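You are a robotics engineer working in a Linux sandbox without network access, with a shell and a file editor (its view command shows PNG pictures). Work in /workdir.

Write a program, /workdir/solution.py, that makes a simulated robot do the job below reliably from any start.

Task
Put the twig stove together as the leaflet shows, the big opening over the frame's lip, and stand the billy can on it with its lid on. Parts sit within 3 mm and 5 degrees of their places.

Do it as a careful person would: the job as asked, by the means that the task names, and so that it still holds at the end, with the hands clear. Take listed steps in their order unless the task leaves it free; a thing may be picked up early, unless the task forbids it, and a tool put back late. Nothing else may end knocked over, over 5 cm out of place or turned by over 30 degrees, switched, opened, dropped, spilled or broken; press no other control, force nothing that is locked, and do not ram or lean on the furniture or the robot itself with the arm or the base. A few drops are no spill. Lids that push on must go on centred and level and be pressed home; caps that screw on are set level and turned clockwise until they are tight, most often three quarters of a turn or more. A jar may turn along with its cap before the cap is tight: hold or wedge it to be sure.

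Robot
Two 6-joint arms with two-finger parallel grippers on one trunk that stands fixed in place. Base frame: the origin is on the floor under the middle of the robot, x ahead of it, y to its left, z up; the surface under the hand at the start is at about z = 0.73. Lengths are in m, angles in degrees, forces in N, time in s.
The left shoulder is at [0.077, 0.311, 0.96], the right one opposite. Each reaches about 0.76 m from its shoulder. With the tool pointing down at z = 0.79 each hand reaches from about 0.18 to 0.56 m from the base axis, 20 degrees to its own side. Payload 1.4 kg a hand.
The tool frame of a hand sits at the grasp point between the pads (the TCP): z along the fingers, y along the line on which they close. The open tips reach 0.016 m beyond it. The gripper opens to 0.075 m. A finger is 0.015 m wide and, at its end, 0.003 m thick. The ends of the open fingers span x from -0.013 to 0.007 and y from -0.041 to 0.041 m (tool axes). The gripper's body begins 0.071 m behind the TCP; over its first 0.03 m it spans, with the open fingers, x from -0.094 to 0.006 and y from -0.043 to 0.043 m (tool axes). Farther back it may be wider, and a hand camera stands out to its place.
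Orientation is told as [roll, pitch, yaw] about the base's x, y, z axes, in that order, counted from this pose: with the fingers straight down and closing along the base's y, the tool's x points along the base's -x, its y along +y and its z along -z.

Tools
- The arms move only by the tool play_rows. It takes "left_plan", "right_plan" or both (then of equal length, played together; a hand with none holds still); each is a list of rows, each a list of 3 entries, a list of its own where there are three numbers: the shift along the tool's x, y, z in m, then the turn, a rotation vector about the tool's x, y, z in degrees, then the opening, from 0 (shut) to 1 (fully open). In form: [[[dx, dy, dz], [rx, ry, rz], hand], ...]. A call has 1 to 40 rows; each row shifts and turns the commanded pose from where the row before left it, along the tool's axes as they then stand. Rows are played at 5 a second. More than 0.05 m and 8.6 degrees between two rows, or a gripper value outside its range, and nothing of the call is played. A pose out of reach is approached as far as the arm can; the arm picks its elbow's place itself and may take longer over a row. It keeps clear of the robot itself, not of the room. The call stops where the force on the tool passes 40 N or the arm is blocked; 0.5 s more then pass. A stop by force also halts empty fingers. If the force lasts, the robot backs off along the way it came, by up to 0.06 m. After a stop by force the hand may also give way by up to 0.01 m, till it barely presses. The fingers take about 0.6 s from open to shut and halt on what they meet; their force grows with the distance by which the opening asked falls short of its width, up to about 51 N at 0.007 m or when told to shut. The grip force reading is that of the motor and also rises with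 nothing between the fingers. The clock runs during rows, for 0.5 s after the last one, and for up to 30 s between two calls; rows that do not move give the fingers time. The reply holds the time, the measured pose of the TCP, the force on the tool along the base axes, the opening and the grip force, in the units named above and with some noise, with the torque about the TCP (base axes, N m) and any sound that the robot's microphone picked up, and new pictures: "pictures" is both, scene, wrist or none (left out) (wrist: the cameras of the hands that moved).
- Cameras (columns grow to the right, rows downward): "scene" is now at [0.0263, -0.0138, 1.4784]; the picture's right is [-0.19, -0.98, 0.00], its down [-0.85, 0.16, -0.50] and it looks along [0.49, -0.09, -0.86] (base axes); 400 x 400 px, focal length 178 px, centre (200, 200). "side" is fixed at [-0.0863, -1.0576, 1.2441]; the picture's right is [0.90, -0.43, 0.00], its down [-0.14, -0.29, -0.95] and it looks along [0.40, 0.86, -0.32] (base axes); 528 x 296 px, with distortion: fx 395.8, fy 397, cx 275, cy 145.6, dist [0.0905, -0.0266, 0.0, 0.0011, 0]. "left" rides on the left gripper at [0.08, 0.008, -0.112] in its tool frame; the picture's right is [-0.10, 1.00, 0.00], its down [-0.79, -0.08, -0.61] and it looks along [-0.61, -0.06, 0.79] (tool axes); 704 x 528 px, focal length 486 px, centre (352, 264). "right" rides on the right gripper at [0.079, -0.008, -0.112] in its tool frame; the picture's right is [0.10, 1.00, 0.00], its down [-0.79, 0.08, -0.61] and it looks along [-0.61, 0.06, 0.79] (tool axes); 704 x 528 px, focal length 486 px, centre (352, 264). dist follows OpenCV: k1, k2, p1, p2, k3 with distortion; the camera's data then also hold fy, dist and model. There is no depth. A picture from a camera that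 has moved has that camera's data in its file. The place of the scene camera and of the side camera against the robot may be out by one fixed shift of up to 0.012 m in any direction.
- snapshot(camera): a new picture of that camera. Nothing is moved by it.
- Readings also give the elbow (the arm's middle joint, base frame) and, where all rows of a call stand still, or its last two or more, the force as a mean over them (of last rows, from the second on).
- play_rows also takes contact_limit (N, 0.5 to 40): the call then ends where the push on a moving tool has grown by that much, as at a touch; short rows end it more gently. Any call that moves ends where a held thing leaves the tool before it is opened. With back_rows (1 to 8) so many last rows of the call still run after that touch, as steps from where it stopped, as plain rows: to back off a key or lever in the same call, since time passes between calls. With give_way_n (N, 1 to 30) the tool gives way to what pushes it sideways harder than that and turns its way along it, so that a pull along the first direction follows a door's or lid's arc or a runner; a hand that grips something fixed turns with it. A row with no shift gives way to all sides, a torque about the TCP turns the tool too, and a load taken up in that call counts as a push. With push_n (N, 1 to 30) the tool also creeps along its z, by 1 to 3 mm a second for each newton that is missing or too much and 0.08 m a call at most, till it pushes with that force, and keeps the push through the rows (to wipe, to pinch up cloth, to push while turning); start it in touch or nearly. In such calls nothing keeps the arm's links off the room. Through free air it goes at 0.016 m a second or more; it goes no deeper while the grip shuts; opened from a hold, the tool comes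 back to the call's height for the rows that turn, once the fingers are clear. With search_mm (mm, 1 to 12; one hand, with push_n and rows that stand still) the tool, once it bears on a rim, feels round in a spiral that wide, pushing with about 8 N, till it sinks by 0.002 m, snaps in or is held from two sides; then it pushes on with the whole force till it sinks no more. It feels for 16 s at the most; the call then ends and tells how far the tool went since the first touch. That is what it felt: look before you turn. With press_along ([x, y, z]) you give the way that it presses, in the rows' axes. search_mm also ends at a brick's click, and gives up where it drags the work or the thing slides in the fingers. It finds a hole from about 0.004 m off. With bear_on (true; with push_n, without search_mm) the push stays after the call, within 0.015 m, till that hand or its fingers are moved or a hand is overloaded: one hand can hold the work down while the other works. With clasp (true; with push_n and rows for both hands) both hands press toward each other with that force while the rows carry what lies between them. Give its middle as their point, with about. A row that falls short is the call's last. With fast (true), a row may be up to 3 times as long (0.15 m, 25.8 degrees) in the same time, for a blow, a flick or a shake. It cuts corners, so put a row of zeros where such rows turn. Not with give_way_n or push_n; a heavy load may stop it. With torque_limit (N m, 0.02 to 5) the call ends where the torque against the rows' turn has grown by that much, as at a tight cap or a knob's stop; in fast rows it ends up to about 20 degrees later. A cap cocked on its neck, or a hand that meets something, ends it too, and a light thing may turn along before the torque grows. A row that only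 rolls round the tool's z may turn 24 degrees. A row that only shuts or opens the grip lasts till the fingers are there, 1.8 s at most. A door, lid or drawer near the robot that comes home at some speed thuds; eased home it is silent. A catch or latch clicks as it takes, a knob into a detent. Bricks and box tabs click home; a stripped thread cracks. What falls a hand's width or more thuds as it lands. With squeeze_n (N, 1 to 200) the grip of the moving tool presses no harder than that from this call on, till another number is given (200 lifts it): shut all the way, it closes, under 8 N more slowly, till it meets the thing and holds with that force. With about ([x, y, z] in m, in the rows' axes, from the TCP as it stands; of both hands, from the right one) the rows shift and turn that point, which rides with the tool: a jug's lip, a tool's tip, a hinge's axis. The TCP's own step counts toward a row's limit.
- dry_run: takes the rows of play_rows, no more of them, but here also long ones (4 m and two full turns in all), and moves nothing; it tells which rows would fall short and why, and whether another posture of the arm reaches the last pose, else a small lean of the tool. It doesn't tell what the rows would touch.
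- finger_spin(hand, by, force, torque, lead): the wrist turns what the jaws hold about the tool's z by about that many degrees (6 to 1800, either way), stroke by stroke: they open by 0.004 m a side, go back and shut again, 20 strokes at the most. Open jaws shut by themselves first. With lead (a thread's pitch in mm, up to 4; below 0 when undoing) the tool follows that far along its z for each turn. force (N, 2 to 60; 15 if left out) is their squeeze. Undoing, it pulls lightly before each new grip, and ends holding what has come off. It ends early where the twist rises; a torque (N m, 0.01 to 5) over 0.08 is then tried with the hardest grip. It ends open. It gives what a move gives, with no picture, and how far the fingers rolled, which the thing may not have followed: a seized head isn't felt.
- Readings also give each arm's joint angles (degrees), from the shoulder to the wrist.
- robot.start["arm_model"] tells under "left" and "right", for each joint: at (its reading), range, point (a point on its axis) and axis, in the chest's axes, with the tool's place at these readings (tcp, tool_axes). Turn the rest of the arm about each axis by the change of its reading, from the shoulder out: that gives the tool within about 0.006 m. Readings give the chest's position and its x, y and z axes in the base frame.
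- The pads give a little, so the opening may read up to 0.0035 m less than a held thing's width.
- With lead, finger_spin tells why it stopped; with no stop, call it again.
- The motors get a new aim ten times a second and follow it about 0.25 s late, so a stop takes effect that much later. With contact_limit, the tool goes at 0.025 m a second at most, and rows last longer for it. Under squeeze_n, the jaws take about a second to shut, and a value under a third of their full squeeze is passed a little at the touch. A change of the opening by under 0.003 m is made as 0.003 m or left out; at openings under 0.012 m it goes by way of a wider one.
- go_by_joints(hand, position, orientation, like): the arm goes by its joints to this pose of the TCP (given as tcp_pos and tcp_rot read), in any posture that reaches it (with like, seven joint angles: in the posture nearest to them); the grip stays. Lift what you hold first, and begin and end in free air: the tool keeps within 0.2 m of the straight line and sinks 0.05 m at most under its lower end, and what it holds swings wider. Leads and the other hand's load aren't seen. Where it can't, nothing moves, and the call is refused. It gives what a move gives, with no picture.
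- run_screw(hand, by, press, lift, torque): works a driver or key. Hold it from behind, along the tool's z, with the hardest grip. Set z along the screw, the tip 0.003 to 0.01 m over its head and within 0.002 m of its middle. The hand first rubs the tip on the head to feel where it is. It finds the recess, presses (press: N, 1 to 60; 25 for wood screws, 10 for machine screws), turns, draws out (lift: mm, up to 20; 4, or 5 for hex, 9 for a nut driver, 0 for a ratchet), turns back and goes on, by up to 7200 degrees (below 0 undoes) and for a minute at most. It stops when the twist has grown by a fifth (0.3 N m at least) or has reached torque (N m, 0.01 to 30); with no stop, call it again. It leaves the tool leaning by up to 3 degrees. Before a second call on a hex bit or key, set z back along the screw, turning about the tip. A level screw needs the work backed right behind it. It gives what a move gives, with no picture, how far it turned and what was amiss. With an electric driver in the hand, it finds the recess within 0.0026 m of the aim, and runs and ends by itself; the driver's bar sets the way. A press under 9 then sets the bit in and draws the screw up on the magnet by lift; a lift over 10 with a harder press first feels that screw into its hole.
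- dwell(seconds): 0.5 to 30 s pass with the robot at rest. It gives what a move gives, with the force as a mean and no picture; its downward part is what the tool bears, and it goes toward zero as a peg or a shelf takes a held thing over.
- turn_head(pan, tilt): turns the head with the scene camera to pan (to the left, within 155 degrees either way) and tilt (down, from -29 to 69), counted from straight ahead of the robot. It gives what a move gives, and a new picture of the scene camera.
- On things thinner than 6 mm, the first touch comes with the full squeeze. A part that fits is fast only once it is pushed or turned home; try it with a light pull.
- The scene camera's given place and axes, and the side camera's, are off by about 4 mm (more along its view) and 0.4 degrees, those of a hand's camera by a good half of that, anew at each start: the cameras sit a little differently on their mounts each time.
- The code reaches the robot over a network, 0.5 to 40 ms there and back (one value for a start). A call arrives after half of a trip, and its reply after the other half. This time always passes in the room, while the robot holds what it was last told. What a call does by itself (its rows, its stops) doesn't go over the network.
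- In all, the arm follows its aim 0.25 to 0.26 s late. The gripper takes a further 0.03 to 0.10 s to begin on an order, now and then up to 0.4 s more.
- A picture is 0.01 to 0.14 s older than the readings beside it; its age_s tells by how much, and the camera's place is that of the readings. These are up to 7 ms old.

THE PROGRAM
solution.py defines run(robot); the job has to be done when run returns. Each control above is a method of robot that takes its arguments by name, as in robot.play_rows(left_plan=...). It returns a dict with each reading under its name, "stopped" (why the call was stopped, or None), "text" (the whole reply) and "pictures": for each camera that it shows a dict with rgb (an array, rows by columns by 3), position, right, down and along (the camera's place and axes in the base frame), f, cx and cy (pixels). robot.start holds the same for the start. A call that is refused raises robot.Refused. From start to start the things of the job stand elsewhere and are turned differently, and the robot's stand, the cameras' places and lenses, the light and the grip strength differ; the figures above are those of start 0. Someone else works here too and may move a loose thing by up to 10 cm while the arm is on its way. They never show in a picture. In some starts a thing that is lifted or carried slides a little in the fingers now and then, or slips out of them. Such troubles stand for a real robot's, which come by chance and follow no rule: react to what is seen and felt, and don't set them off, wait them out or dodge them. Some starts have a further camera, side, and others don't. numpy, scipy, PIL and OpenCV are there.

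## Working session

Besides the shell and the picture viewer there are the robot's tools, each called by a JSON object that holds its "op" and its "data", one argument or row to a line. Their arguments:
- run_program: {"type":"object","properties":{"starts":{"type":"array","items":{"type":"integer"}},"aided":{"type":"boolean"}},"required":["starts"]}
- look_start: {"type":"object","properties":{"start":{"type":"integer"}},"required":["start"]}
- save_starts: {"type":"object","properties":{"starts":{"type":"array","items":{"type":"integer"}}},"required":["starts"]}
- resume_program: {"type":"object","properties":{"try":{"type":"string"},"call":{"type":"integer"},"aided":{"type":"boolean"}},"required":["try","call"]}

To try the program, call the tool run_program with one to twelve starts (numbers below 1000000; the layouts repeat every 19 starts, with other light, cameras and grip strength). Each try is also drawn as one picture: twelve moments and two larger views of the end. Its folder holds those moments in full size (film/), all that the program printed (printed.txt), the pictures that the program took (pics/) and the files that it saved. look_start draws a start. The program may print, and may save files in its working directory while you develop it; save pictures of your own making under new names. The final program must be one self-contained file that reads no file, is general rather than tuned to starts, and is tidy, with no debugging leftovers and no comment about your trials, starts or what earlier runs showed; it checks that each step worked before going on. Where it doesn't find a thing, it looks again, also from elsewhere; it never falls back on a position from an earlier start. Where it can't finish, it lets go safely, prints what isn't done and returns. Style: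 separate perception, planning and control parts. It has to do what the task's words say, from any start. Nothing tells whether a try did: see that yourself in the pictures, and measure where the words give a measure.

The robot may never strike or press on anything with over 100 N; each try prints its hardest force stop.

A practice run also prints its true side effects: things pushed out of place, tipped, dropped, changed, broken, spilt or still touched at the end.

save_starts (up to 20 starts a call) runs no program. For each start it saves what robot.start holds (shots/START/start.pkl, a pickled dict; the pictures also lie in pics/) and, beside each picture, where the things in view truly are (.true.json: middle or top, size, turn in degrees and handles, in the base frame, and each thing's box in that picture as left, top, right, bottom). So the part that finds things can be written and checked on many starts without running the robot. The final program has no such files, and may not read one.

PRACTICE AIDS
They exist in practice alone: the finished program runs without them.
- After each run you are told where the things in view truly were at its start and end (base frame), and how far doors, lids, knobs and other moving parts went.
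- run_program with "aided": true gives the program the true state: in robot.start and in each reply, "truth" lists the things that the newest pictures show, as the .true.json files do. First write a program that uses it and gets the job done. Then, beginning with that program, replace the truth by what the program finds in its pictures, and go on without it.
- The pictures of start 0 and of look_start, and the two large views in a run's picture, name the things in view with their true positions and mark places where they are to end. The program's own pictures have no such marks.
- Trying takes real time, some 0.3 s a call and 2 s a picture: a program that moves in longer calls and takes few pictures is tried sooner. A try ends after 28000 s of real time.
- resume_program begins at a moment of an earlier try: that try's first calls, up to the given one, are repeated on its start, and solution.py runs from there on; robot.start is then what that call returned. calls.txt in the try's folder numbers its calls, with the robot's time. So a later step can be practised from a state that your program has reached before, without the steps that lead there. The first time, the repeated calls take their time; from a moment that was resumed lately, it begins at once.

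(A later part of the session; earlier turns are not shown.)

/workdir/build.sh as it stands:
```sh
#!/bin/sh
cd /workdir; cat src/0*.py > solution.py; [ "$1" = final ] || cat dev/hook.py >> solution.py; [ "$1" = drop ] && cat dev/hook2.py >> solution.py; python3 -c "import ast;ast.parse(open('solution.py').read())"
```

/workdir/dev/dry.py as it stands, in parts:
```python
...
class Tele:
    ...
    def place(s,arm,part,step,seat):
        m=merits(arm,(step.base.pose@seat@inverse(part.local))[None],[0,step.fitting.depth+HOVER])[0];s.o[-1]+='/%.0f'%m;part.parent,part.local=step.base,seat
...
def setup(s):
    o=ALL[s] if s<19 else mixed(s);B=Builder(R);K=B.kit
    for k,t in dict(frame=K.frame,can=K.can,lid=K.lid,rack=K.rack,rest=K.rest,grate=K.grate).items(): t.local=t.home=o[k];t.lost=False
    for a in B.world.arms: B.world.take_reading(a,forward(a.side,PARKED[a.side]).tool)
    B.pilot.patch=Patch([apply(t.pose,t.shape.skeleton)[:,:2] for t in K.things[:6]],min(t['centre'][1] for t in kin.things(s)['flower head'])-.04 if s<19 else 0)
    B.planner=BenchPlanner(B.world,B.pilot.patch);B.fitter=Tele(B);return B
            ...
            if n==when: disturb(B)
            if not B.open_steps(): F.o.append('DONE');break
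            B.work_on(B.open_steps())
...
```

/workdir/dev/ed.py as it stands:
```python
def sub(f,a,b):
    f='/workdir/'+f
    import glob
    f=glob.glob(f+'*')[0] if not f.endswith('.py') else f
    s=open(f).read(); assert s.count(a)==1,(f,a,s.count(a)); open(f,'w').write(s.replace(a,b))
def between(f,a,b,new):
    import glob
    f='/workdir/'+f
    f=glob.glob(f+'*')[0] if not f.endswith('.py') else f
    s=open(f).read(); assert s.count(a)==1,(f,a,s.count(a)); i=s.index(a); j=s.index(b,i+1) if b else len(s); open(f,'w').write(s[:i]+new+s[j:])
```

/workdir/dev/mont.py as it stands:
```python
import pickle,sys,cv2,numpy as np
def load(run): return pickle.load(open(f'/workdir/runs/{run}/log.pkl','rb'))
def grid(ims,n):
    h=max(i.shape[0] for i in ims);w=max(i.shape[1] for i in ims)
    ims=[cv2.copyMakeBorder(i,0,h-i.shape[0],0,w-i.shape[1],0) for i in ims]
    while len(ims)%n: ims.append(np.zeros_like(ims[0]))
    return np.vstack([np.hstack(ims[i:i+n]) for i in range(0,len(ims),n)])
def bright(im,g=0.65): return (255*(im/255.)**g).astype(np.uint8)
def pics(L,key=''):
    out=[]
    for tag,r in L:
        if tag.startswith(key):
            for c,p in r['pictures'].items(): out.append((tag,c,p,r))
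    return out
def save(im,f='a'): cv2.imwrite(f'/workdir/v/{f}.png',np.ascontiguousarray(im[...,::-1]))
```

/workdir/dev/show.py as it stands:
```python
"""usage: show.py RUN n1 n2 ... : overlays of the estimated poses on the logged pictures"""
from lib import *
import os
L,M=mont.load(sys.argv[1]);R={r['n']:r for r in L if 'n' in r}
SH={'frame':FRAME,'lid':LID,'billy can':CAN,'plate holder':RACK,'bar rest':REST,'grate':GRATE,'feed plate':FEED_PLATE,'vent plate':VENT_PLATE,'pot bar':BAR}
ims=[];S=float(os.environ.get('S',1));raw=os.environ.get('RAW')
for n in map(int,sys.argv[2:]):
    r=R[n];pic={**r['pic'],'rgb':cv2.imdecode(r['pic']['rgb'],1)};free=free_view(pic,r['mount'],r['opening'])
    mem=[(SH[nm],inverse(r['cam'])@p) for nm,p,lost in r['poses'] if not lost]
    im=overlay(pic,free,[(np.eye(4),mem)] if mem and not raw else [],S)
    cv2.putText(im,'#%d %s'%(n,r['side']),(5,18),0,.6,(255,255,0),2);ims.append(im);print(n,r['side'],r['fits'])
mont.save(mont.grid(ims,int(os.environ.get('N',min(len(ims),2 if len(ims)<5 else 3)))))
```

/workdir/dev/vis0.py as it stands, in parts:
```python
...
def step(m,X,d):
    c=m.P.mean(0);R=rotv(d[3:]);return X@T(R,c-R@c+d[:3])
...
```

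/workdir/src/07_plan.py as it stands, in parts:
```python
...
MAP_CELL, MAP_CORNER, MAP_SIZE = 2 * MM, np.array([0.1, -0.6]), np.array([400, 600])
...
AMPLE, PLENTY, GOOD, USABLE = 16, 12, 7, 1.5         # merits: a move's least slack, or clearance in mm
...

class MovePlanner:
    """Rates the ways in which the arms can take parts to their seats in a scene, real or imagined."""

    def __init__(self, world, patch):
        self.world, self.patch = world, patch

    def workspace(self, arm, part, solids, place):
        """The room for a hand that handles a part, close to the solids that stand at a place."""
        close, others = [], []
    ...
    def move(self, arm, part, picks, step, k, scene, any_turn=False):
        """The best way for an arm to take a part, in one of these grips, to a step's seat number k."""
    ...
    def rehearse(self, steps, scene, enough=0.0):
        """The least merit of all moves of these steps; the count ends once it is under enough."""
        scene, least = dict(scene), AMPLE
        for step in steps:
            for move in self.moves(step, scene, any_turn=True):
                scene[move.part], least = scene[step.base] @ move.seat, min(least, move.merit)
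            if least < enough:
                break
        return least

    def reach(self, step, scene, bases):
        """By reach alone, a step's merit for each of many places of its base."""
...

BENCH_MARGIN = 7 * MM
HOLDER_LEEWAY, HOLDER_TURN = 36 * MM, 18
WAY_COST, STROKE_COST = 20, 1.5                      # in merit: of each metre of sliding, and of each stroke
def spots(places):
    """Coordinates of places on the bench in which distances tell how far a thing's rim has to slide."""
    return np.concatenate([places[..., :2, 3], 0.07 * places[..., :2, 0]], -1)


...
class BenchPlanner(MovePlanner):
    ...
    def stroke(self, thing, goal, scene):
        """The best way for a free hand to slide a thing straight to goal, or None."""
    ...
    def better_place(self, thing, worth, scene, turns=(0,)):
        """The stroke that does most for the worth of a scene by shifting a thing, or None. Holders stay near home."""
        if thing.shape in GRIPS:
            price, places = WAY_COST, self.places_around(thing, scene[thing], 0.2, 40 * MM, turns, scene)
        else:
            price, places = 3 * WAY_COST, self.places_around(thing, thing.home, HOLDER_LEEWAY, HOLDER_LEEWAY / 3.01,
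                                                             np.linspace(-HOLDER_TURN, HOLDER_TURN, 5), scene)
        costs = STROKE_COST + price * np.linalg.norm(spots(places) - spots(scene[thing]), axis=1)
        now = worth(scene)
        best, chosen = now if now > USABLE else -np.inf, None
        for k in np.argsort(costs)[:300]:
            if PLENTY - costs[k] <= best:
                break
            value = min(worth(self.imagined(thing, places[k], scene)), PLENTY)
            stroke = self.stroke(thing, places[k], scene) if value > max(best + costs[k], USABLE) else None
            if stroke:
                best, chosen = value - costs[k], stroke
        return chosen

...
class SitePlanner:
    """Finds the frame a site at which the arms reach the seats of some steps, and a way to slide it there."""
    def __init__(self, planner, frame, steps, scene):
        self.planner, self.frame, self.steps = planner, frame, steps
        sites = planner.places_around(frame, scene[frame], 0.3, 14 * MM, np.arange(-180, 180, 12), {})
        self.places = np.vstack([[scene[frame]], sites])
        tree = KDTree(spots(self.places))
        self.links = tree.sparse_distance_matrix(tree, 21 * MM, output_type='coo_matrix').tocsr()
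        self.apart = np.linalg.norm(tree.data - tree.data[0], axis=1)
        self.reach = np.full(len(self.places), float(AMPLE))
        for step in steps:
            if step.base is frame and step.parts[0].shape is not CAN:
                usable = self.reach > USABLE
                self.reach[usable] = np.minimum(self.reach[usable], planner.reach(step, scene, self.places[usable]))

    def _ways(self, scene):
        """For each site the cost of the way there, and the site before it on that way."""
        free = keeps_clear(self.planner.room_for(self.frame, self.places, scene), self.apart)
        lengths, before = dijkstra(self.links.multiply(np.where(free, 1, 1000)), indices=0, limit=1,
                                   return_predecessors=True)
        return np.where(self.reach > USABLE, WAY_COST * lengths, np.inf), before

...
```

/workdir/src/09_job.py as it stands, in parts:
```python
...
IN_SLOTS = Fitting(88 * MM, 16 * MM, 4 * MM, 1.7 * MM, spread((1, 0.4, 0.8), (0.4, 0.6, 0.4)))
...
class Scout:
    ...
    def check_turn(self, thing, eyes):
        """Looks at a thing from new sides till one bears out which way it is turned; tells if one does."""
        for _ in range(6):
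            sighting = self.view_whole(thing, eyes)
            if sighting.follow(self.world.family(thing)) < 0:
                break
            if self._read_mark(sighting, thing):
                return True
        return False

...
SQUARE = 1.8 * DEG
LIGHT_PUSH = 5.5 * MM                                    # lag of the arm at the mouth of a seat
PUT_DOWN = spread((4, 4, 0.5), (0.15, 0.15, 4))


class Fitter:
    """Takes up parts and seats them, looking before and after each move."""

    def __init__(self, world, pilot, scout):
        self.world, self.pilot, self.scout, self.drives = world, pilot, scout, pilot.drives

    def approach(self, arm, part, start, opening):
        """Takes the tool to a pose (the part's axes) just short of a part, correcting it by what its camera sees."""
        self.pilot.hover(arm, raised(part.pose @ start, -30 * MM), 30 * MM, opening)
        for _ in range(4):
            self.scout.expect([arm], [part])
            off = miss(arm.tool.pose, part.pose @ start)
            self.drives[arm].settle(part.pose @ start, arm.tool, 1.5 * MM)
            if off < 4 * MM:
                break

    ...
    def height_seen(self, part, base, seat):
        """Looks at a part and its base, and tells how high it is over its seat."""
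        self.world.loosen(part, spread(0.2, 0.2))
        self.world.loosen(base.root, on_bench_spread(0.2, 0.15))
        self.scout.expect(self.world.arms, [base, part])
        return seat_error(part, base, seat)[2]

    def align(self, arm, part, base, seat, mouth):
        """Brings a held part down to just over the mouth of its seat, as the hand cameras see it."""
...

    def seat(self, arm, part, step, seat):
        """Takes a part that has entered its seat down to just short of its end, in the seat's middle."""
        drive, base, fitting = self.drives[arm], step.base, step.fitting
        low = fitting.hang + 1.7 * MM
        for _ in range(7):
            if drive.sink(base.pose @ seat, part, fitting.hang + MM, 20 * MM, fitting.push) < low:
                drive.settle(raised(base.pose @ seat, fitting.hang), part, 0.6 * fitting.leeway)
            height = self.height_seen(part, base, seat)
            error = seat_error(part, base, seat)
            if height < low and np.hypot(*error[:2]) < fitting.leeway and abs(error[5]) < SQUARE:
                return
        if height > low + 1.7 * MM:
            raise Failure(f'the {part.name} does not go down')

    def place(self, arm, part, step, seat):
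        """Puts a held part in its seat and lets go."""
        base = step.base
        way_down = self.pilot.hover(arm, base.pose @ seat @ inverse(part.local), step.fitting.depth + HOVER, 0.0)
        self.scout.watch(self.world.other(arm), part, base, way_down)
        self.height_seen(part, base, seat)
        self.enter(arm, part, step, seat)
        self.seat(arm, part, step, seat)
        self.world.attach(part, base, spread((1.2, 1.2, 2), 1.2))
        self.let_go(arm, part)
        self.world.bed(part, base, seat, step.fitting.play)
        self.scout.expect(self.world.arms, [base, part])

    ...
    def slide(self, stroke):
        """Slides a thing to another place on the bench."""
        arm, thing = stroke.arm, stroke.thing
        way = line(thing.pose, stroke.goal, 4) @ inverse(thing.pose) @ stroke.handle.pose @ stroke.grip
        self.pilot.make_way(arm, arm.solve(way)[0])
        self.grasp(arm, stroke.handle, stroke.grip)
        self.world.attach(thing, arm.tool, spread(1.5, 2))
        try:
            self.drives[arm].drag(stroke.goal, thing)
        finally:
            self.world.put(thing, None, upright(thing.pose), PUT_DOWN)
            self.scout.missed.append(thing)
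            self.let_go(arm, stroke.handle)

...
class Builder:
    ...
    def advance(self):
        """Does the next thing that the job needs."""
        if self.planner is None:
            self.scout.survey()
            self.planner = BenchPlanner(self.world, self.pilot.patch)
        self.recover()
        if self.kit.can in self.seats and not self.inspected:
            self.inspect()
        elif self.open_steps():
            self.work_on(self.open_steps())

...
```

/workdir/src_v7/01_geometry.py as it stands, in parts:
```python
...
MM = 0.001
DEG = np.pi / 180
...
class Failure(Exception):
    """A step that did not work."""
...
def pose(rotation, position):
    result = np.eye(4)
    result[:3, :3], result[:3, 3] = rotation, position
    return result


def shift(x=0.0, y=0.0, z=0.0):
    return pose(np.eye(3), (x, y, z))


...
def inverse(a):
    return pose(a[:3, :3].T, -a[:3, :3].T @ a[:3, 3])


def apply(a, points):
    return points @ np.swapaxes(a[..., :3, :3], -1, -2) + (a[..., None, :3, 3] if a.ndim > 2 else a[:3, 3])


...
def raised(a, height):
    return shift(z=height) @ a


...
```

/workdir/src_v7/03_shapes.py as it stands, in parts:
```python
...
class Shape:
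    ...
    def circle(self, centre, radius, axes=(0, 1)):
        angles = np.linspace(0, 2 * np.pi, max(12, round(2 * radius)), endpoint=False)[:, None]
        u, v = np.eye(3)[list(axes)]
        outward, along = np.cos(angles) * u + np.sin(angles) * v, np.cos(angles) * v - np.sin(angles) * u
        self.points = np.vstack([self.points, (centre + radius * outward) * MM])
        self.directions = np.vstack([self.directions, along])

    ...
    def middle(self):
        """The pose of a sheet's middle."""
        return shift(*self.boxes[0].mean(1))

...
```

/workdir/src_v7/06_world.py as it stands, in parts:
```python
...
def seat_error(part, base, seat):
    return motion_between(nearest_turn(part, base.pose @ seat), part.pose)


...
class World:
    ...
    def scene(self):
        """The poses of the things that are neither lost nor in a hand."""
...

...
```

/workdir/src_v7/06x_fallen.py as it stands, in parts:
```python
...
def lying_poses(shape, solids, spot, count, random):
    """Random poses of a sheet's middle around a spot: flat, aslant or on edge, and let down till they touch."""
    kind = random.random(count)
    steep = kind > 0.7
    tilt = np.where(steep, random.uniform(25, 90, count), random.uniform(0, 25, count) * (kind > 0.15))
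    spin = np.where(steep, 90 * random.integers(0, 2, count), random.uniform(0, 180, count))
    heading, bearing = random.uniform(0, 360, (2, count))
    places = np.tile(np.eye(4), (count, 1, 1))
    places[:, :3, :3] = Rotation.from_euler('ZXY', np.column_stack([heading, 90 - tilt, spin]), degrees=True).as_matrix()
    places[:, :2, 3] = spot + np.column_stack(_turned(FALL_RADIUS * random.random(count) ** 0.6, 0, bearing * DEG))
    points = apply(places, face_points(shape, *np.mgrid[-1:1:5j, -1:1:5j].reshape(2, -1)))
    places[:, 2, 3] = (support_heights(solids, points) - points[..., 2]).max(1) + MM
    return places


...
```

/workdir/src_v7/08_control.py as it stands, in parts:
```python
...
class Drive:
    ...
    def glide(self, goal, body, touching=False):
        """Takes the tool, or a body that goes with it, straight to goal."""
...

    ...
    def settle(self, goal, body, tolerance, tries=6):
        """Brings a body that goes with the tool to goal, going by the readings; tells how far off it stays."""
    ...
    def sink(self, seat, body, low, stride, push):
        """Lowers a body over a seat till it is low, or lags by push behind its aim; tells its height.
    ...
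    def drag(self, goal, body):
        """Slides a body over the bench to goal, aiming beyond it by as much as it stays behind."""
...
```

```bash
cd /workdir/dev; cat > e.py <<'E'
from ed import *
sub('src/09_',"""        if self.kit.can in self.seats and not self.inspected:
""","""        if self.kit.can in self.seats and not self.inspected and not any(thing.in_hand for thing in self.kit.things):
""")
between('src/09_','    def seat(self, arm, part, step, seat):','    def place(self','''    def seat(self, arm, part, step, seat):
        """Takes a part that has entered its seat down to just short of its end, in the seat's middle.

        A plate that comes to stand on the grate's edge is eased up, and goes down again with its foot turned out.
        """
        drive, base, fitting = self.drives[arm], step.base, step.fitting
        low, aim = fitting.hang + 1.7 * MM, seat
        slides_home = max(low + 1.7 * MM, fitting.depth / 9)
        for tries in range(1, 8):
            if drive.sink(base.pose @ aim, part, fitting.hang + MM, 20 * MM, fitting.push) < low:
                drive.settle(raised(base.pose @ seat, fitting.hang), part, 0.6 * fitting.leeway)
            height = self.height_seen(part, base, seat)
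            error = seat_error(part, base, seat)
            centred = np.hypot(*error[:2]) < fitting.leeway and abs(error[5]) < SQUARE
            if centred and height < (low if tries < 3 else slides_home):
                return
            if fitting is IN_SLOTS and height > slides_home:
                aim = splayed(seat, 1 + tries % 2)
                drive.glide(raised(base.pose @ aim, height + 6 * MM), part, touching=True)
        if height > slides_home:
            raise Failure(f'the {part.name} does not go down')

''')
sub('src/09_','''class Fitter:
''','''def splayed(seat, degrees):
    """A plate's seat, tipped so that the foot stands out."""
    outward = np.append(seat[:2, 3], 0) / np.linalg.norm(seat[:2, 3])
    tipping = Rotation.from_rotvec(degrees * DEG * np.cross(outward, (0, 0, 1))).as_matrix()
    return pose(tipping @ seat[:3, :3], seat[:3, 3] + degrees * 2 * MM * outward)


class Fitter:
''')
sub('src/09_','''        """Slides a thing to another place on the bench."""
        arm, thing = stroke.arm, stroke.thing
''','''        """Slides a thing to another place on the bench. A part that serves as its handle has play to take up."""
        arm, thing = stroke.arm, stroke.thing
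        travel = (stroke.goal @ inverse(thing.pose) @ stroke.handle.pose - stroke.handle.pose)[:2, 3]
        beyond = HANDLE_PLAY * (stroke.handle is not thing) * travel / (np.linalg.norm(travel) + MM)
''')
sub('src/09_','self.drives[arm].drag(stroke.goal, thing)','self.drives[arm].drag(shift(*beyond) @ stroke.goal, thing)')
sub('src/09_','''PUT_DOWN = ''','''HANDLE_PLAY = 5 * MM
PUT_DOWN = ''')
sub('src/07_','''        costs = STROKE_COST + price * np.linalg.norm(spots(places) - spots(scene[thing]), axis=1)
''','''        ways = np.linalg.norm(spots(places) - spots(scene[thing]), axis=1)
        costs = np.where(ways > SHORTEST_STROKE, STROKE_COST + price * ways, np.inf)
''')
sub('src/07_','''BENCH_MARGIN = 7 * MM
''','''BENCH_MARGIN, SHORTEST_STROKE = 7 * MM, 11 * MM
''')
sub('src/06x','random.uniform(25, 90, count)','np.minimum(random.uniform(25, 110, count), 90)')
sub('src/07_','''class MovePlanner:''','''def nearness(sites):
    """The merit of building at these sites: far out, the hands are less steady and the cameras see less."""
    return np.clip(AMPLE - (sites[..., 0, 3] - 0.48) / (8 * MM), 2 * USABLE, AMPLE)


class MovePlanner:''')
sub('src/07_','scene, least = dict(scene), AMPLE','scene, least = dict(scene), nearness(scene[steps[0].base])')
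sub('src/07_','self.reach = np.full(len(self.places), float(AMPLE))','self.reach = nearness(self.places)')
E
python3 e.py; sed -i "s/F.o.append('DONE');break/F.o.append('DONE at %s'%(B.kit.frame.pose[:2,3]\/MM).round());break/" dry.py; export OMP_NUM_THREADS=1; (python3 dry.py 0 0 1 2 3 4 5 6 7 8 9 > o1.txt 2>&1 &) ; python3 dry.py 0 10 11 12 13 14 15 16 17 18 > o2.txt 2>&1; sleep 20; cat o1.txt o2.txt
```

```text
0 [frame r d75 r-12] gR20/16 vL43/16 vL43/16 vL20/16 fL20/16 pL36/16 pL20/16 bR28/16 lR28/16 DONE at [489.  -4.] 16s
1 [frame r d127 r-60] [frame r d20 r24] gR28/15 vL28/16 vR43/16 vR36/16 fR28/16 pR36/16 pL43/15 bR36/16 lR36/16 DONE at [511.  -8.] 46s
2 [plate holder l d34 r9] [frame l d129 r0] gL20/16 vL36/16 vL36/15 vL36/16 fL20/16 pL28/16 pL20/16 [billy can r d0 r60] bR36/16 lL43/16 DONE at [497.  59.] 23s
3 [frame l d14 r12] gL20/16 vL43/16 vL43/16 vL20/16 fL20/16 pL50/16 pL20/16 [billy can r d40 r-90] bL43/16 lR43/14 DONE at [526.  81.] 25s
4 [plate holder l d34 r18] gL10/16 vL10/16 vL28/16 vL28/16 fL43/16 pL20/16 pL20/15 bR43/16 lL28/16 DONE at [499.  99.] 9s
5 [plate holder l d36 r18] [frame r d109 r-24] gL20/16 vL20/16 vL36/15 vL36/16 fL36/14 pL28/16 pR43/16 [billy can r d0 r-60] bR43/16 lR36/16 DONE at [491.  35.] 19s
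6 [plate holder l d17 r-9] [frame r d31 r24] gR20/15 vL50/16 vR36/16 vR43/16 fL36/16 pL43/16 pL43/16 bR28/16 lR36/16 DONE at [538. -76.] 25s
7 [frame l d44 r24] gR36/11 vL28/12 vR50/16 vL36/16 fR43/16 pR28/16 pR20/15 bR28/16 lR36/16 DONE at [497.   3.] 12s
8 gL20/16 vL56/12 vL20/16 vL20/16 fL20/16 pL28/15 pL10/16 [billy can r d0 r60] bR43/16 lL36/16 DONE at [511. 112.] 11s
9 gL28/15 vL56/16 vL56/16 vL56/9 fL28/16 pL43/13 pL28/16 bR36/16 lR36/16 DONE at [517.  -3.] 5s
10 [frame l d90 r-36] gR20/16 vL43/16 vR43/15 vL50/16 fR28/16 pL43/16 pR20/16 bR20/16 lR28/16 DONE at [515. -82.] 21s
11 [frame r d14 r-12] gR20/16 vL28/16 vR56/16 vR56/14 fR28/16 pR36/16 pR20/16 bR28/16 lR28/16 DONE at [503. -38.] 18s
12 [frame r d107 r-12] gR20/16 vL36/16 vL20/16 vL36/12 fL20/16 pL28/16 pL20/16 bR20/16 lR28/16 DONE at [466.  -3.] 12s
13 gR28/16 vL36/14 vR56/16 vR56/10 fR36/16 pR43/16 pR20/16 bR28/16 lR36/16 DONE at [537. -84.] 4s
14 [plate holder l d34 r18] [frame r d50 r12] gR28/16 vL36/16 vL20/16 vL43/13 fL20/16 pL28/16 pR28/15 bR28/16 lR36/16 DONE at [486.  12.] 18s
15 [bar rest r d36 r0] [frame r d89 r-36] gR36/15 vL43/5 vR56/3 vL56/14 fR43/16 pR50/16 pR36/16 bR36/16 lR43/16 DONE at [575. -49.] 78s
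16 [plate holder l d12 r18] [frame l d31 r-48] [frame l d85 r-120] [frame l d0 r12] [grate r d40 r60] gL36/16 [frame l d28 r-12] [frame l d40 r-0] vL28/16 vL50/15 vL28/16 fL56/15 pL43/16 pL28/15 [billy can r d89 r-60] bR36/16 lR36/16 DONE at [526.  -1.] 89s
17 [frame r d59 r-60] gR20/16 vL20/16 vR36/16 vL20/16 fL28/16 pL20/16 pL28/16 bR20/16 lR28/16 DONE at [469.  -1.] 16s
18 [plate holder l d27 r-9] [frame l d58 r36] [frame l d14 r-0] gL20/15 vL20/16 vL36/15 vL28/16 fL43/14 pL28/14 pR50/11 bR36/16 lL43/16 DONE at [515.  54.] 34s
```

```bash
cd /workdir/dev; cat lay.py | head -40; ls /workdir/shots/15/pics; cat fake.py | head -30
```

```text
from lib import *
import kin
def layout(s):
    T=kin.things(s);o={}
    for k,n in(('frame','stove frame'),('grate','fire grate'),('can','billy can'),('lid','billy lid'),('rack','feed plate')): o[k]=truth_pose(T[n][0])
    b=T['pot bar'];o['rest']=on_bench(*np.mean([x['centre'][:2] for x in b],0),b[0]['yaw'])
    return o
SH=dict(frame=FRAME,grate=GRATE,can=CAN,lid=LID,rack=RACK,rest=REST)
000_left.json
000_left.png
000_left.true.json
000_right.json
000_right.png
000_right.true.json
000_scene.json
000_scene.png
000_scene.true.json
000_side.json
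000_side.png
000_side.true.json
from lay import *
def fake(s,o=None):
    o=o or layout(s)
    rack=Thing('rack',RACK,None);rest=Thing('rest',REST,None)
    T=[Thing('frame',FRAME,None),Thing('grate',GRATE,None),Thing('can',CAN,None),Thing('lid',LID,None),rack,rest]
    for t in T: t.local=o[t.name];t.lost=False
    T+=[Thing('plate%d'%k,VENT_PLATE if k else FEED_PLATE,None,rack,RACK_SLOTS[k]) for k in range(4)]+[Thing('bar%d'%k,BAR,None,rest,REST_SLOTS[k]) for k in range(2)]
    st=pickle.load(open('/workdir/shots/0/start.pkl','rb'))
    arms=[Arm(h,rd(st,h),st['pictures'][h]) for h in(LEFT,RIGHT)];W=World(arms,T);N={t.name:t for t in T}
    for a in arms: W.take_reading(a,forward(a.side,PARKED[a.side]).tool)
    f=N['frame']
    steps=[Step([N['grate']],f,[GRATE_SEAT],.088,0),Step([N['plate%d'%k] for k in(1,2,3)],f,VENT_SEATS,.088,0),Step([N['plate0']],f,[FEED_SEAT],.088,0),
      Step([N['bar0'],N['bar1']],f,BAR_SEATS,.014,0),Step([N['can']],f,[CAN_SEAT],0,0),Step([N['lid']],N['can'],[LID_SEAT],.005,0)]
    for t in T[:6]: t.home=t.pose
    P=BenchPlanner(W,Patch([apply(t.pose,t.shape.skeleton)[:,:2] for t in T[:6]],min(t['centre'][1] for t in kin.things(s)['flower head'])-.04))
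    return W,P,N,steps
def tilt(g): return np.degrees(np.arccos(-g[2,2])) if g is not None else -1
```

```bash
cd /workdir/dev; cat > t3.py <<'E'
from dry import *
import mont
ims=[]
for s in map(int,sys.argv[1:]):
    B=setup(s);K=B.kit;sc=B.world.scene()
    im=np.full((500,700,3),255,np.uint8);px=lambda p:(int(350-p[1]*1000*.9),int(500-(p[0]-.25)*1000*.9))
    rim=B.pilot.patch.rim
    for i in range(0,400,2):
        for j in range(0,600,2):
            if abs(rim[i,j])<.002: cv2.circle(im,px(MAP_CORNER+MAP_CELL*np.array([i,j])),1,(0,150,0),-1)
    for t,p in sc.items():
        for q in apply(p,t.shape.points): cv2.circle(im,px(q),0,(0,0,0))
    P=SitePlanner(B.planner,K.frame,K.steps,sc);costs,_=P._ways(sc)
    for k in np.argsort(P.reach):
        if P.reach[k]>USABLE: cv2.circle(im,px(P.places[k][:2,3]),3,(int(255-15*P.reach[k]),int(15*P.reach[k]),0) if np.isfinite(costs[k]) else (200,200,255),-1 if np.isfinite(costs[k]) else 1)
    for x in (.3,.4,.5,.6,.7): cv2.putText(im,str(x),px((x,.38)),0,.5,(0,0,0))
    ims.append(im)
mont.save(mont.grid(ims,2))
E
python3 t3.py 15 16
```

```text
(no output)
```

View /workdir/v/a.png

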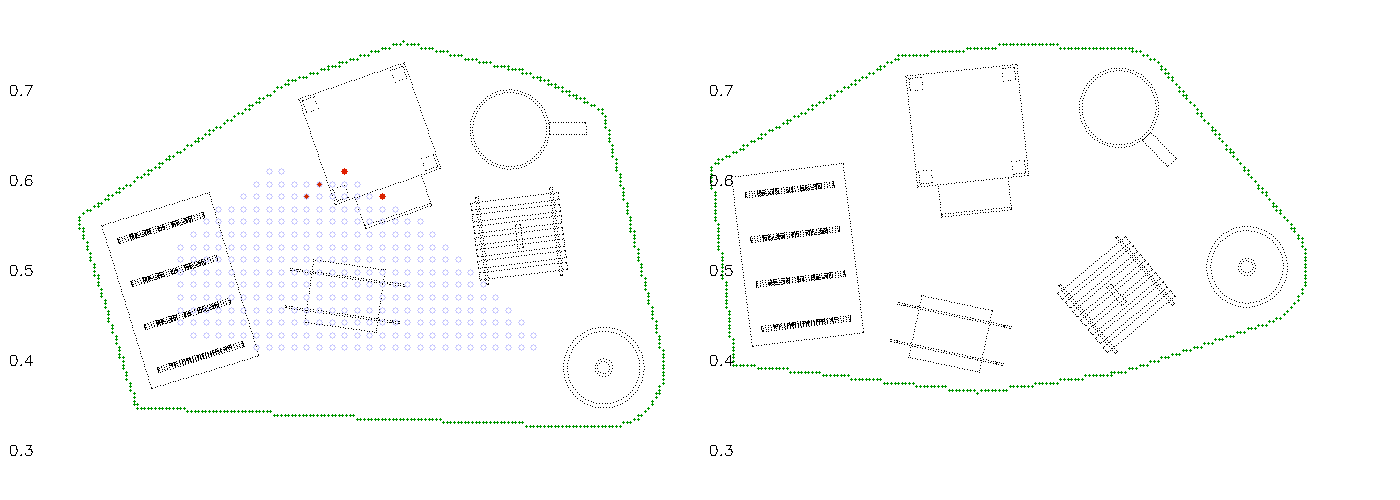

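```bash
cd /workdir/dev; cat > e.py <<'E'
from ed import *
between('src/07_','def nearness(sites):','class MovePlanner:','''def nearness(sites):
    """By how much a site lowers merits: far out, the hands are less steady and the cameras see less."""
    return np.clip(1 - (sites[..., 0, 3] - 0.5) / 0.16, 0.35, 1)


''')
sub('src/07_','scene, least = dict(scene), nearness(scene[steps[0].base])','scene, least, share = dict(scene), AMPLE, nearness(scene[steps[0].base])')
sub('src/07_','min(least, move.merit)','min(least, share * move.merit)')
sub('src/07_','self.reach = nearness(self.places)','self.reach = np.full(len(self.places), float(AMPLE))')
sub('src/07_','''planner.reach(step, scene, self.places[usable]))
''','''planner.reach(step, scene, self.places[usable]))
        self.reach *= nearness(self.places)
''')
E
python3 e.py; export OMP_NUM_THREADS=1; (python3 dry.py 0 1 3 6 13 15 > o1.txt 2>&1 &) ; python3 dry.py 0 16 10 18 9 8 > o2.txt 2>&1; sleep 30; cat o1.txt o2.txt
```

```text
1 [frame r d127 r-60] [frame r d28 r12] gR36/16 vL28/16 vR36/16 vL36/16 fR28/16 pR36/16 pR28/16 bR36/16 lR36/16 DONE at [526. -22.] 45s
3 [frame l d50 r-72] [frame l d14 r-0] gL20/16 vL36/16 vL36/14 vL36/12 fL20/16 pL20/16 pL43/16 bR56/16 lR43/16 DONE at [511.  65.] 32s
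6 [plate holder l d17 r-9] [frame r d31 r24] gR20/15 vL50/16 vR36/16 vR43/16 fL36/16 pL43/16 pL43/16 bR28/16 lR36/16 DONE at [538. -76.] 27s
13 [frame r d28 r60] gR20/16 vL36/16 vR36/16 vR36/16 fR36/16 pR28/16 pR10/16 bR20/16 lR28/16 DONE at [508. -93.] 25s
16 [plate holder l d12 r18] [frame l d31 r-48] [frame l d82 r-120] [frame l d31 r12] [grate r d40 r60] gL36/16 [frame l d44 r0] [frame l d59 r-12] vL28/16 vL50/11 vL28/16 fL50/16 pL36/14 pR20/16 [billy can r d89 r-30] bR43/16 lR28/16 DONE at [498. -29.] 90s
10 [frame l d90 r-36] gR20/16 vL43/16 vR43/15 vL50/16 fR28/16 pL43/16 pR20/16 bR20/16 lR28/16 DONE at [515. -82.] 26s
18 [plate holder l d27 r-9] [frame l d58 r36] [frame l d31 r-0] gL20/16 vL20/16 vL36/16 vL28/16 fL43/16 pL28/16 pL10/12 bR43/16 lL43/16 DONE at [515.  82.] 46s
9 gL28/15 vL56/16 vL56/16 vL56/9 fL28/16 pL43/13 pL28/16 bR36/16 lR36/16 DONE at [517.  -3.] 4s
8 gL20/16 vL56/12 vL20/16 vL20/16 fL20/16 pL28/15 pL10/16 [billy can r d0 r60] bR43/16 lL36/16 DONE at [511. 112.] 9s
```

```bash
cd /workdir/dev; sleep 60; cat o1.txt | tail -1; pgrep -fa dry.py
```

```text
13 [frame r d28 r60] gR20/16 vL36/16 vR36/16 vR36/16 fR36/16 pR28/16 pR10/16 bR20/16 lR28/16 DONE at [508. -93.] 25s
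```

```bash
cd /workdir/dev; sleep 100; cat o1.txt | tail -1; pgrep -fa dry.py
```

```text
15 [bar rest r d36 r0] [frame r d99 r60] [frame l d20 r0] gR36/16 [frame l d75 r48] vL36/6 vL36/16 vL43/16 fR43/16 pR43/16 pR43/16 [billy can r d40 r30] bR50/16 lL50/16 DONE at [572.  57.] 156s
```

```bash
cd /workdir/dev; awk '$1>=1494 && $1<=1800' /workdir/runs/032_start54/trace.txt | cut -c1-210 | head -80
```

```text
1494   TEXT t: 872.2 / left_tcp_pos: [0.4543, 0.1025, 0.7913] / left_tcp_rot: [4.3, -43.7, -105.3] / left_contact_force: [-0.1, -0.4, -0.8] / left_moment: [0.0, 0.02, -0.03] / left_grip_width: 0.0 / left_grip_f
1494   !! stopped in row 7 (left hand): the held thing left the tool; the commanded pose is now the measured one []
1497  relocate pot bar 
1504   #95 r rest*:0.64n376 d3.8,0.1 | bar:0.56/0.57n141 d2.2,2.6 | frame*:0.65n355 d0.5,0.0 | holder:0.81n161 d0.4,0.4
1508   #96 r rest*:0.67n379 d1.0,0.2 | bar:0.66n139 d1.8,1.5 | frame*:0.62n410 d0.1,0.0 | holder:0.68n96 d0.3,0.1
1508  pick left pot bar tilt43
1508   grasp left pot bar tilt43
1508    hover left tilt44 30.0 293.3
1516    #97 l rest*:0.88n216 d1.1,0.2 | bar:0.92n85 d0.0,0.0 | frame*:0.87n217 d0.7,0.1
1517    settle 1 moves -> 1.5
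1518    #98 l rest*:0.75n243 d0.9,0.2 | bar:0.89n94 d0.0,0.0 | frame*:0.86n221 d0.4,0.0
1519    settle 2 moves -> 1.2
1520    arrive True [ 1.7 -1.   0.9]
1522    width 1.6
1525   TRUE move of bar rest [-3.  1.  0.] -103.0
1526   #99 l bar:0.81n52 d0.0,0.0 | frame*:0.82n216 d0.8,0.1 | rest*:0.77n166 d4.2,0.6
1527  place left pot bar  at[  0. -24. 104.]
1527   hover left tilt43 26.0 0.0
1551   #100 r frame*:0.72n1148 d2.6,0.3 | frame:0.80n430 d0.6,0.1 | bar:0.71n139 d2.7,0.8 | holder:0.84n72 d0.2,0.0
1551   = err [ 3.4 -1.5 48.7] [-0.4 -0.4  0.1] TRUE [ 3.  -1.2 48. ] yaw 0 tilt 0 
1551   align left pot bar frame at[  0. -24. 104.] 14.0
1557    settle 3 moves -> 1.8
1559    #101 l frame*:0.74n467 d1.1,0.2 | frame:0.96n117 d0.3,0.0 | bar:0.83n53 d0.0,0.0 | can:0.86n165 d0.4,0.1
1561    #102 r frame*:0.72n1081 d0.1,0.0 | frame:0.80n430 d0.1,0.0 | bar:0.73n154 d1.3,0.4 | holder:0.84n73 d0.2,0.0
1561    = err [-0.4 -0.8 21.6] [ 0.4 -0.3 -0. ] TRUE [-1.1 -1.  21. ] yaw 0 tilt 0 
1568    settle 6 moves -> 0.6
1573   sink from [-0.3  0.5 17.6] to 6: -0.2,-0.3,13.5/1.0 -0.5,0.9,9.5/2.0 -0.6,-1.0,6.8/4.1 -1.2,-0.8,4.1/3.5
1573   seat left pot bar  at[  0. -24. 104.]
1576    sink from [-1.2 -0.8  4.1] to 3: -0.4,-0.8,3.4/2.1 -0.1,0.1,-0.1/0.5
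1578    #103 r frame*:0.69n1002 d0.2,0.0 | frame:0.81n419 d0.2,0.0 | bar:0.63n138 d0.8,0.5 | holder:0.81n75 d0.2,0.0
1578    = err [-0.4 -0.8 -0.2] [-0.6  0.3  0.2] TRUE [-1.8  0.3  0. ] yaw 0 tilt 0 
1582   bed True [-0.4 -0.1 -0. ]
1584   #104 l frame*:0.63n570 d1.0,0.1 | frame:0.94n115 d0.1,0.0 | bar:0.86n124 d0.0,0.0 | can:0.81n165 d0.0,0.0
1586   #105 r frame*:0.68n1159 d0.1,0.0 | frame:0.77n419 d0.1,0.0 | bar:0.61/0.61n155 d0.5,0.4 | holder:0.83n74 d0.1,0.0
1586   = err [-0.9 -0.2 -0.1] [-0.2  0.3  0.1] TRUE [-1.8  0.3  0. ] yaw 0 tilt 0 
1586  pick left pot bar tilt28
1586   grasp left pot bar tilt28
1586    hover left tilt28 30.0 293.3
1597    #106 l rest*:0.68n148 d2.8,0.2 | bar:1.00n85 d0.0,0.0 | frame*:0.81n255 d0.2,0.0 | lid:0.81n179 d0.8,0.1
1598    settle 1 moves -> 1.1
1599    #107 l rest*:0.64n177 d1.1,0.1 | bar:0.97n96 d0.0,0.0 | frame*:0.81n204 d0.1,0.0 | lid:0.86n185 d0.6,0.0
1600    settle 1 moves -> 1.3
1601    arrive True [-0.7  0.7 -0.6]
1603    width 1.3
1606   #108 l bar:0.90n54 d0.0,0.0 | frame*:0.78n178 d1.4,0.2 | lid:0.82n195 d1.1,0.1 | rest:0.95n82 d3.5,0.2
1606  place left pot bar  at[  0.  24. 104.]
1606   hover left tilt28 26.0 0.0
1631   #109 l frame*:0.64n597 d0.9,0.1 | frame:0.88n53 d1.9,0.2 | bar:0.94n53 d0.0,0.0 | lid:0.73n175 d1.1,0.1 | can:0.88n246 d0.5,0.0
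1634   #110 r frame*:0.70n922 d2.3,0.2 | frame:0.85n289 d1.5,0.0 | bar:0.58/0.72n122 d11.4,1.7 | holder:0.88n94 d2.4,0.4 | rest:0.87n131 d1.0,0.1
1634   = err [-7.6  3.9 47.8] [ 0.9  0.9 -1.3] TRUE [ 2.1 -0.8 46. ] yaw 0 tilt 0 
1634   align left pot bar frame at[  0.  24. 104.] 14.0
1638    settle 2 moves -> 0.7
1641    #111 l frame*:0.62/0.62n937 d2.6,0.3 | frame:0.85n89 d1.8,0.2 | bar:0.62n57 d0.0,0.0 | lid:0.75n181 d0.8,0.1 | can:0.86n200 d0.6,0.1
1645    #112 r frame*:0.67n883 d0.5,0.0 | frame:0.83n275 d0.3,0.1 | bar:0.67n149 d2.0,1.0 | holder:0.85n93 d0.2,0.1 | rest:0.88n131 d0.1,0.1
1645    = err [ 2.6  0.3 24.8] [-0.8 -0.6  0.7] TRUE [ 7.9 -2.6 23. ] yaw 1 tilt 1 
1648    settle 2 moves -> 0.8
1650    #113 l frame*:0.66n843 d1.0,0.1 | frame:0.92n109 d0.4,0.1 | bar:0.68n55 d0.0,0.0 | lid:0.75n169 d0.3,0.0 | can:0.86n198 d0.3,0.1
1653    #114 r frame*:0.67n877 d0.1,0.0 | frame:0.83n307 d0.1,0.0 | bar:0.69n149 d0.9,0.3 | holder:0.89n93 d0.2,0.1 | rest:0.93n131 d0.1,0.1
1653    = err [-0.6  1.3 25.1] [ 0.  -0.2 -0. ] TRUE [ 4.  -1.4 23. ] yaw 1 tilt 0 
1662    settle 6 moves -> 2.1
1669   sink from [ 1.   1.8 18.8] to 6: -1.2,-1.0,14.2/0.5 -1.2,-1.2,14.0/5.2 -3.6,-2.1,9.0/5.2 -2.9,-2.6,9.1/9.6
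1669   align left pot bar frame at[  0.  24. 104.] 14.0
1674    settle 3 moves -> 1.8
1676    #115 l frame*:0.66n886 d0.7,0.1 | frame:0.88n89 d1.1,0.1 | bar:0.68n56 d0.0,0.0 | lid:0.78n162 d0.4,0.0 | can:0.85n197 d0.2,0.0
1680    #116 r frame*:0.69n879 d0.2,0.0 | frame:0.87n315 d0.1,0.1 | bar:0.69n149 d0.4,0.3 | holder:0.82n94 d0.2,0.0 | rest:0.84n134 d0.0,0.0
1680    = err [ 2.1  1.2 24.4] [ 0.2 -0.7  0.1] TRUE [ 7.2 -1.3 23. ] yaw 1 tilt 1 
1688    settle 6 moves -> 0.7
1694   sink from [ 0.3 -0.6 17.3] to 6: -1.2,-0.3,14.1/1.8 -2.3,-1.6,9.5/2.2 -3.6,-0.7,8.7/6.2
1694   align left pot bar frame at[  0.  24. 104.] 14.0
1698    settle 3 moves -> 1.5
1700    #117 l frame*:0.64n812 d0.6,0.1 | frame:0.78n111 d0.8,0.1 | bar:0.71n58 d0.0,0.0 | lid:0.76n178 d0.3,0.0 | can:0.86n205 d0.1,0.0
1703    #118 r frame*:0.69n890 d0.1,0.0 | frame:0.82n320 d0.1,0.0 | bar:0.74n149 d0.6,0.2 | holder:0.90n94 d0.1,0.1 | rest:0.92n135 d0.0,0.0
1703    = err [ 0.1 -0.4 27.2] [-0.1 -0.2  0.3] TRUE [ 4.7 -2.7 26. ] yaw 1 tilt 1 
1710    settle 5 moves -> 0.6
1714   sink from [-0.1  0.2 16.5] to 6: -1.0,-1.1,12.3/0.8 -2.3,-2.1,9.3/2.8 -2.0,-2.3,9.0/7.1
1714   align left pot bar frame at[  0.  24. 104.] 14.0
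1717    settle 2 moves -> 1.0
1720    #119 l frame*:0.64n847 d0.8,0.1 | frame:0.90n96 d0.7,0.1 | bar:0.68n55 d0.0,0.0 | lid:0.61/0.68n171 d0.9,0.0 | can:0.84n198 d0.1,0.0
1724    #120 r frame*:0.69n883 d0.2,0.0 | frame:0.84n301 d0.3,0.0 | bar:0.75n149 d0.6,0.0 | holder:0.89n94 d0.0,0.0 | rest:0.85n135 d0.1,0.0
1724    = err [ 0.7  0.8 25.5] [ 0.1 -0.2  0.1] TRUE [ 5.  -1.7 24. ] yaw 1 tilt 0 
```

```bash
cd /workdir/dev; S=1 python3 show.py 032_start54 110 114; awk '$1>=1724 && $1<=2100' /workdir/runs/032_start54/trace.txt | grep "err\|Setb\|place\|pick"| cut -c1-210 | head -30
```

```text
110 right ['frame*:0.70n922 d2.3,0.2', 'frame:0.85n289 d1.5,0.0', 'bar:0.58/0.72n122 d11.4,1.7', 'holder:0.88n94 d2.4,0.4', 'rest:0.87n131 d1.0,0.1']
114 right ['frame*:0.67n877 d0.1,0.0', 'frame:0.83n307 d0.1,0.0', 'bar:0.69n149 d0.9,0.3', 'holder:0.89n93 d0.2,0.1', 'rest:0.93n131 d0.1,0.1']
1724    = err [ 0.7  0.8 25.5] [ 0.1 -0.2  0.1] TRUE [ 5.  -1.7 24. ] yaw 1 tilt 0 
1750    = err [-3.6 -0.4  8.6] [-0.3  0.8  0.1] TRUE [ 0.6 -2.4  7. ] yaw 1 tilt 1 
1761    = err [-2.7 -0.7  8.5] [-0.4  0.6 -0. ] TRUE [ 1.5 -2.7  7. ] yaw 0 tilt 1 
1772    = err [-2.  -1.   8.5] [-0.4  0.4 -0.2] TRUE [ 1.5 -2.7  8. ] yaw 0 tilt 1 
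1784    = err [-1.5 -1.1  8.5] [-0.5  0.4 -0.2] TRUE [ 1.5 -2.7  8. ] yaw 0 tilt 1 
1796    = err [-1.2 -1.2  8.4] [-0.5  0.3 -0.1] TRUE [ 1.5 -2.7  8. ] yaw 0 tilt 1 
1807    = err [-1.  -1.2  8.5] [-0.3  0.1  0. ] TRUE [ 1.5 -2.7  8. ] yaw 0 tilt 1 
1817    = err [-1.5 -1.1  8.3] [-0.4  0.3 -0.1] TRUE [ 1.5 -2.7  8. ] yaw 0 tilt 1 
1817  place left pot bar  at[  0.  24. 104.]
1841   = err [ 6.9 -0.7 40.9] [ 0.6 -1.2  0.9] TRUE [ 6.2 -1.  41. ] yaw 1 tilt 1 
1850    = err [ 1.5  0.8 21.8] [ 0.6 -0.3  0.1] TRUE [ 1.5  0.4 21. ] yaw 0 tilt 0 
1873    = err [-0.2  1.   2.4] [-0.3  0.1 -0.1] TRUE [-0.4  1.   2. ] yaw 0 tilt 1 
1881   = err [-0.   0.3 -0.1] [-1.6 -0.1 -0.1] TRUE [-0.7  0.1  0. ] yaw 0 tilt 0 
1916  pick right billy can tilt50
1930  place right billy can  at[  0.   0. 128.]
1950   = err [ 2.7  3.5 24.5] [-1.8  0.4  6.3] TRUE [ 1.8  4.5 25. ] yaw 6 tilt 2 [0, 0]
1958    = err [-0.5  4.   8.7] [ 0.6  0.2 -0.3] TRUE [-1.4  3.7  9. ] yaw -1 tilt 0 [0, 0]
1963    = err [-0.   1.4  9.1] [ 0.2  0.3 -0.1] TRUE [-1.1  1.2  9. ] yaw 0 tilt 1 [0, 0]
1977    = err [1.3 1.4 4.3] [0.1 0.1 0. ] TRUE [0.9 0.6 5. ] yaw 0 tilt 1 [0, 0]
1991    = err [-0.3  1.5  1. ] [-0.3  0.1 -0.1] TRUE [-1.1  1.2  1. ] yaw 0 tilt 1 [0, 0]
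2003    = err [0.5 0.8 0.8] [0.4 0.1 0.3] TRUE [ 0.6 -0.4  1. ] yaw 0 tilt 1 [0, 0]
2009   = err [0.6 0.2 0. ] [0.3 0.5 0.1] TRUE [ 0.6 -0.4  0. ] yaw 0 tilt 0 [0, 0]
2046   = err [ 0.6 -0.3  0.7] [ 0.2 -0.   0.2] TRUE [ 0.9 -1.5  0.2] yaw 1 tilt 0 
2046   = err [-0.   0.1  0.2] [0.1 0.  0. ] TRUE [-0.3  0.6  0. ] yaw 0 tilt 0 
2046   = err [ 0.3 -0.3  0.1] [ 0.1  0.  -0.1] TRUE [ 0. -0.  0.] yaw 0 tilt 0 
2046   = err [-1.3 -0.   0.1] [ 0.2  0.5 -0. ] TRUE [-0.2  1.   0. ] yaw 0 tilt 0 
2046   = err [0.9 0.3 0.1] [ 0.1 -0.2 -0.1] TRUE [-0.1 -0.5  0. ] yaw 0 tilt 0 
2046   = err [-0.   0.5 -0.4] [-0.8 -0.  -0.1] TRUE [-0.7  0.1  0. ] yaw 0 tilt 0 
2046   = err [ 0.9 -0.1  0.4] [-0.   0.1  0. ] TRUE [ 0.6 -0.4  0. ] yaw 0 tilt 0 [0, 0]
2047   pick left billy can tilt36
```

View /workdir/v/a.png

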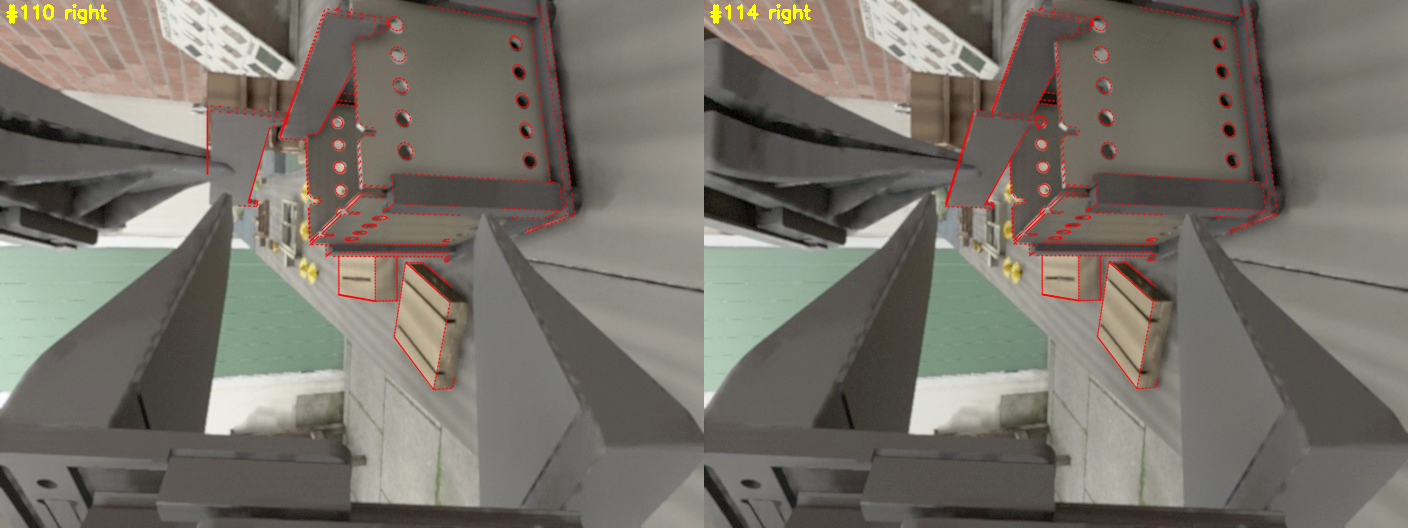

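```bash
cd /workdir/dev; cat > e.py <<'E'
from ed import *
sub('src/09_','''        for _ in range(6):
            self.align(''','''        for _ in range(4):
            self.align(''')
sub('src/09_','for tries in range(1, 8):','for tries in range(1, 6):')
E
python3 e.py; cd ..; ./build.sh; python3 -c "import solution"
```

```text
(no output)
```

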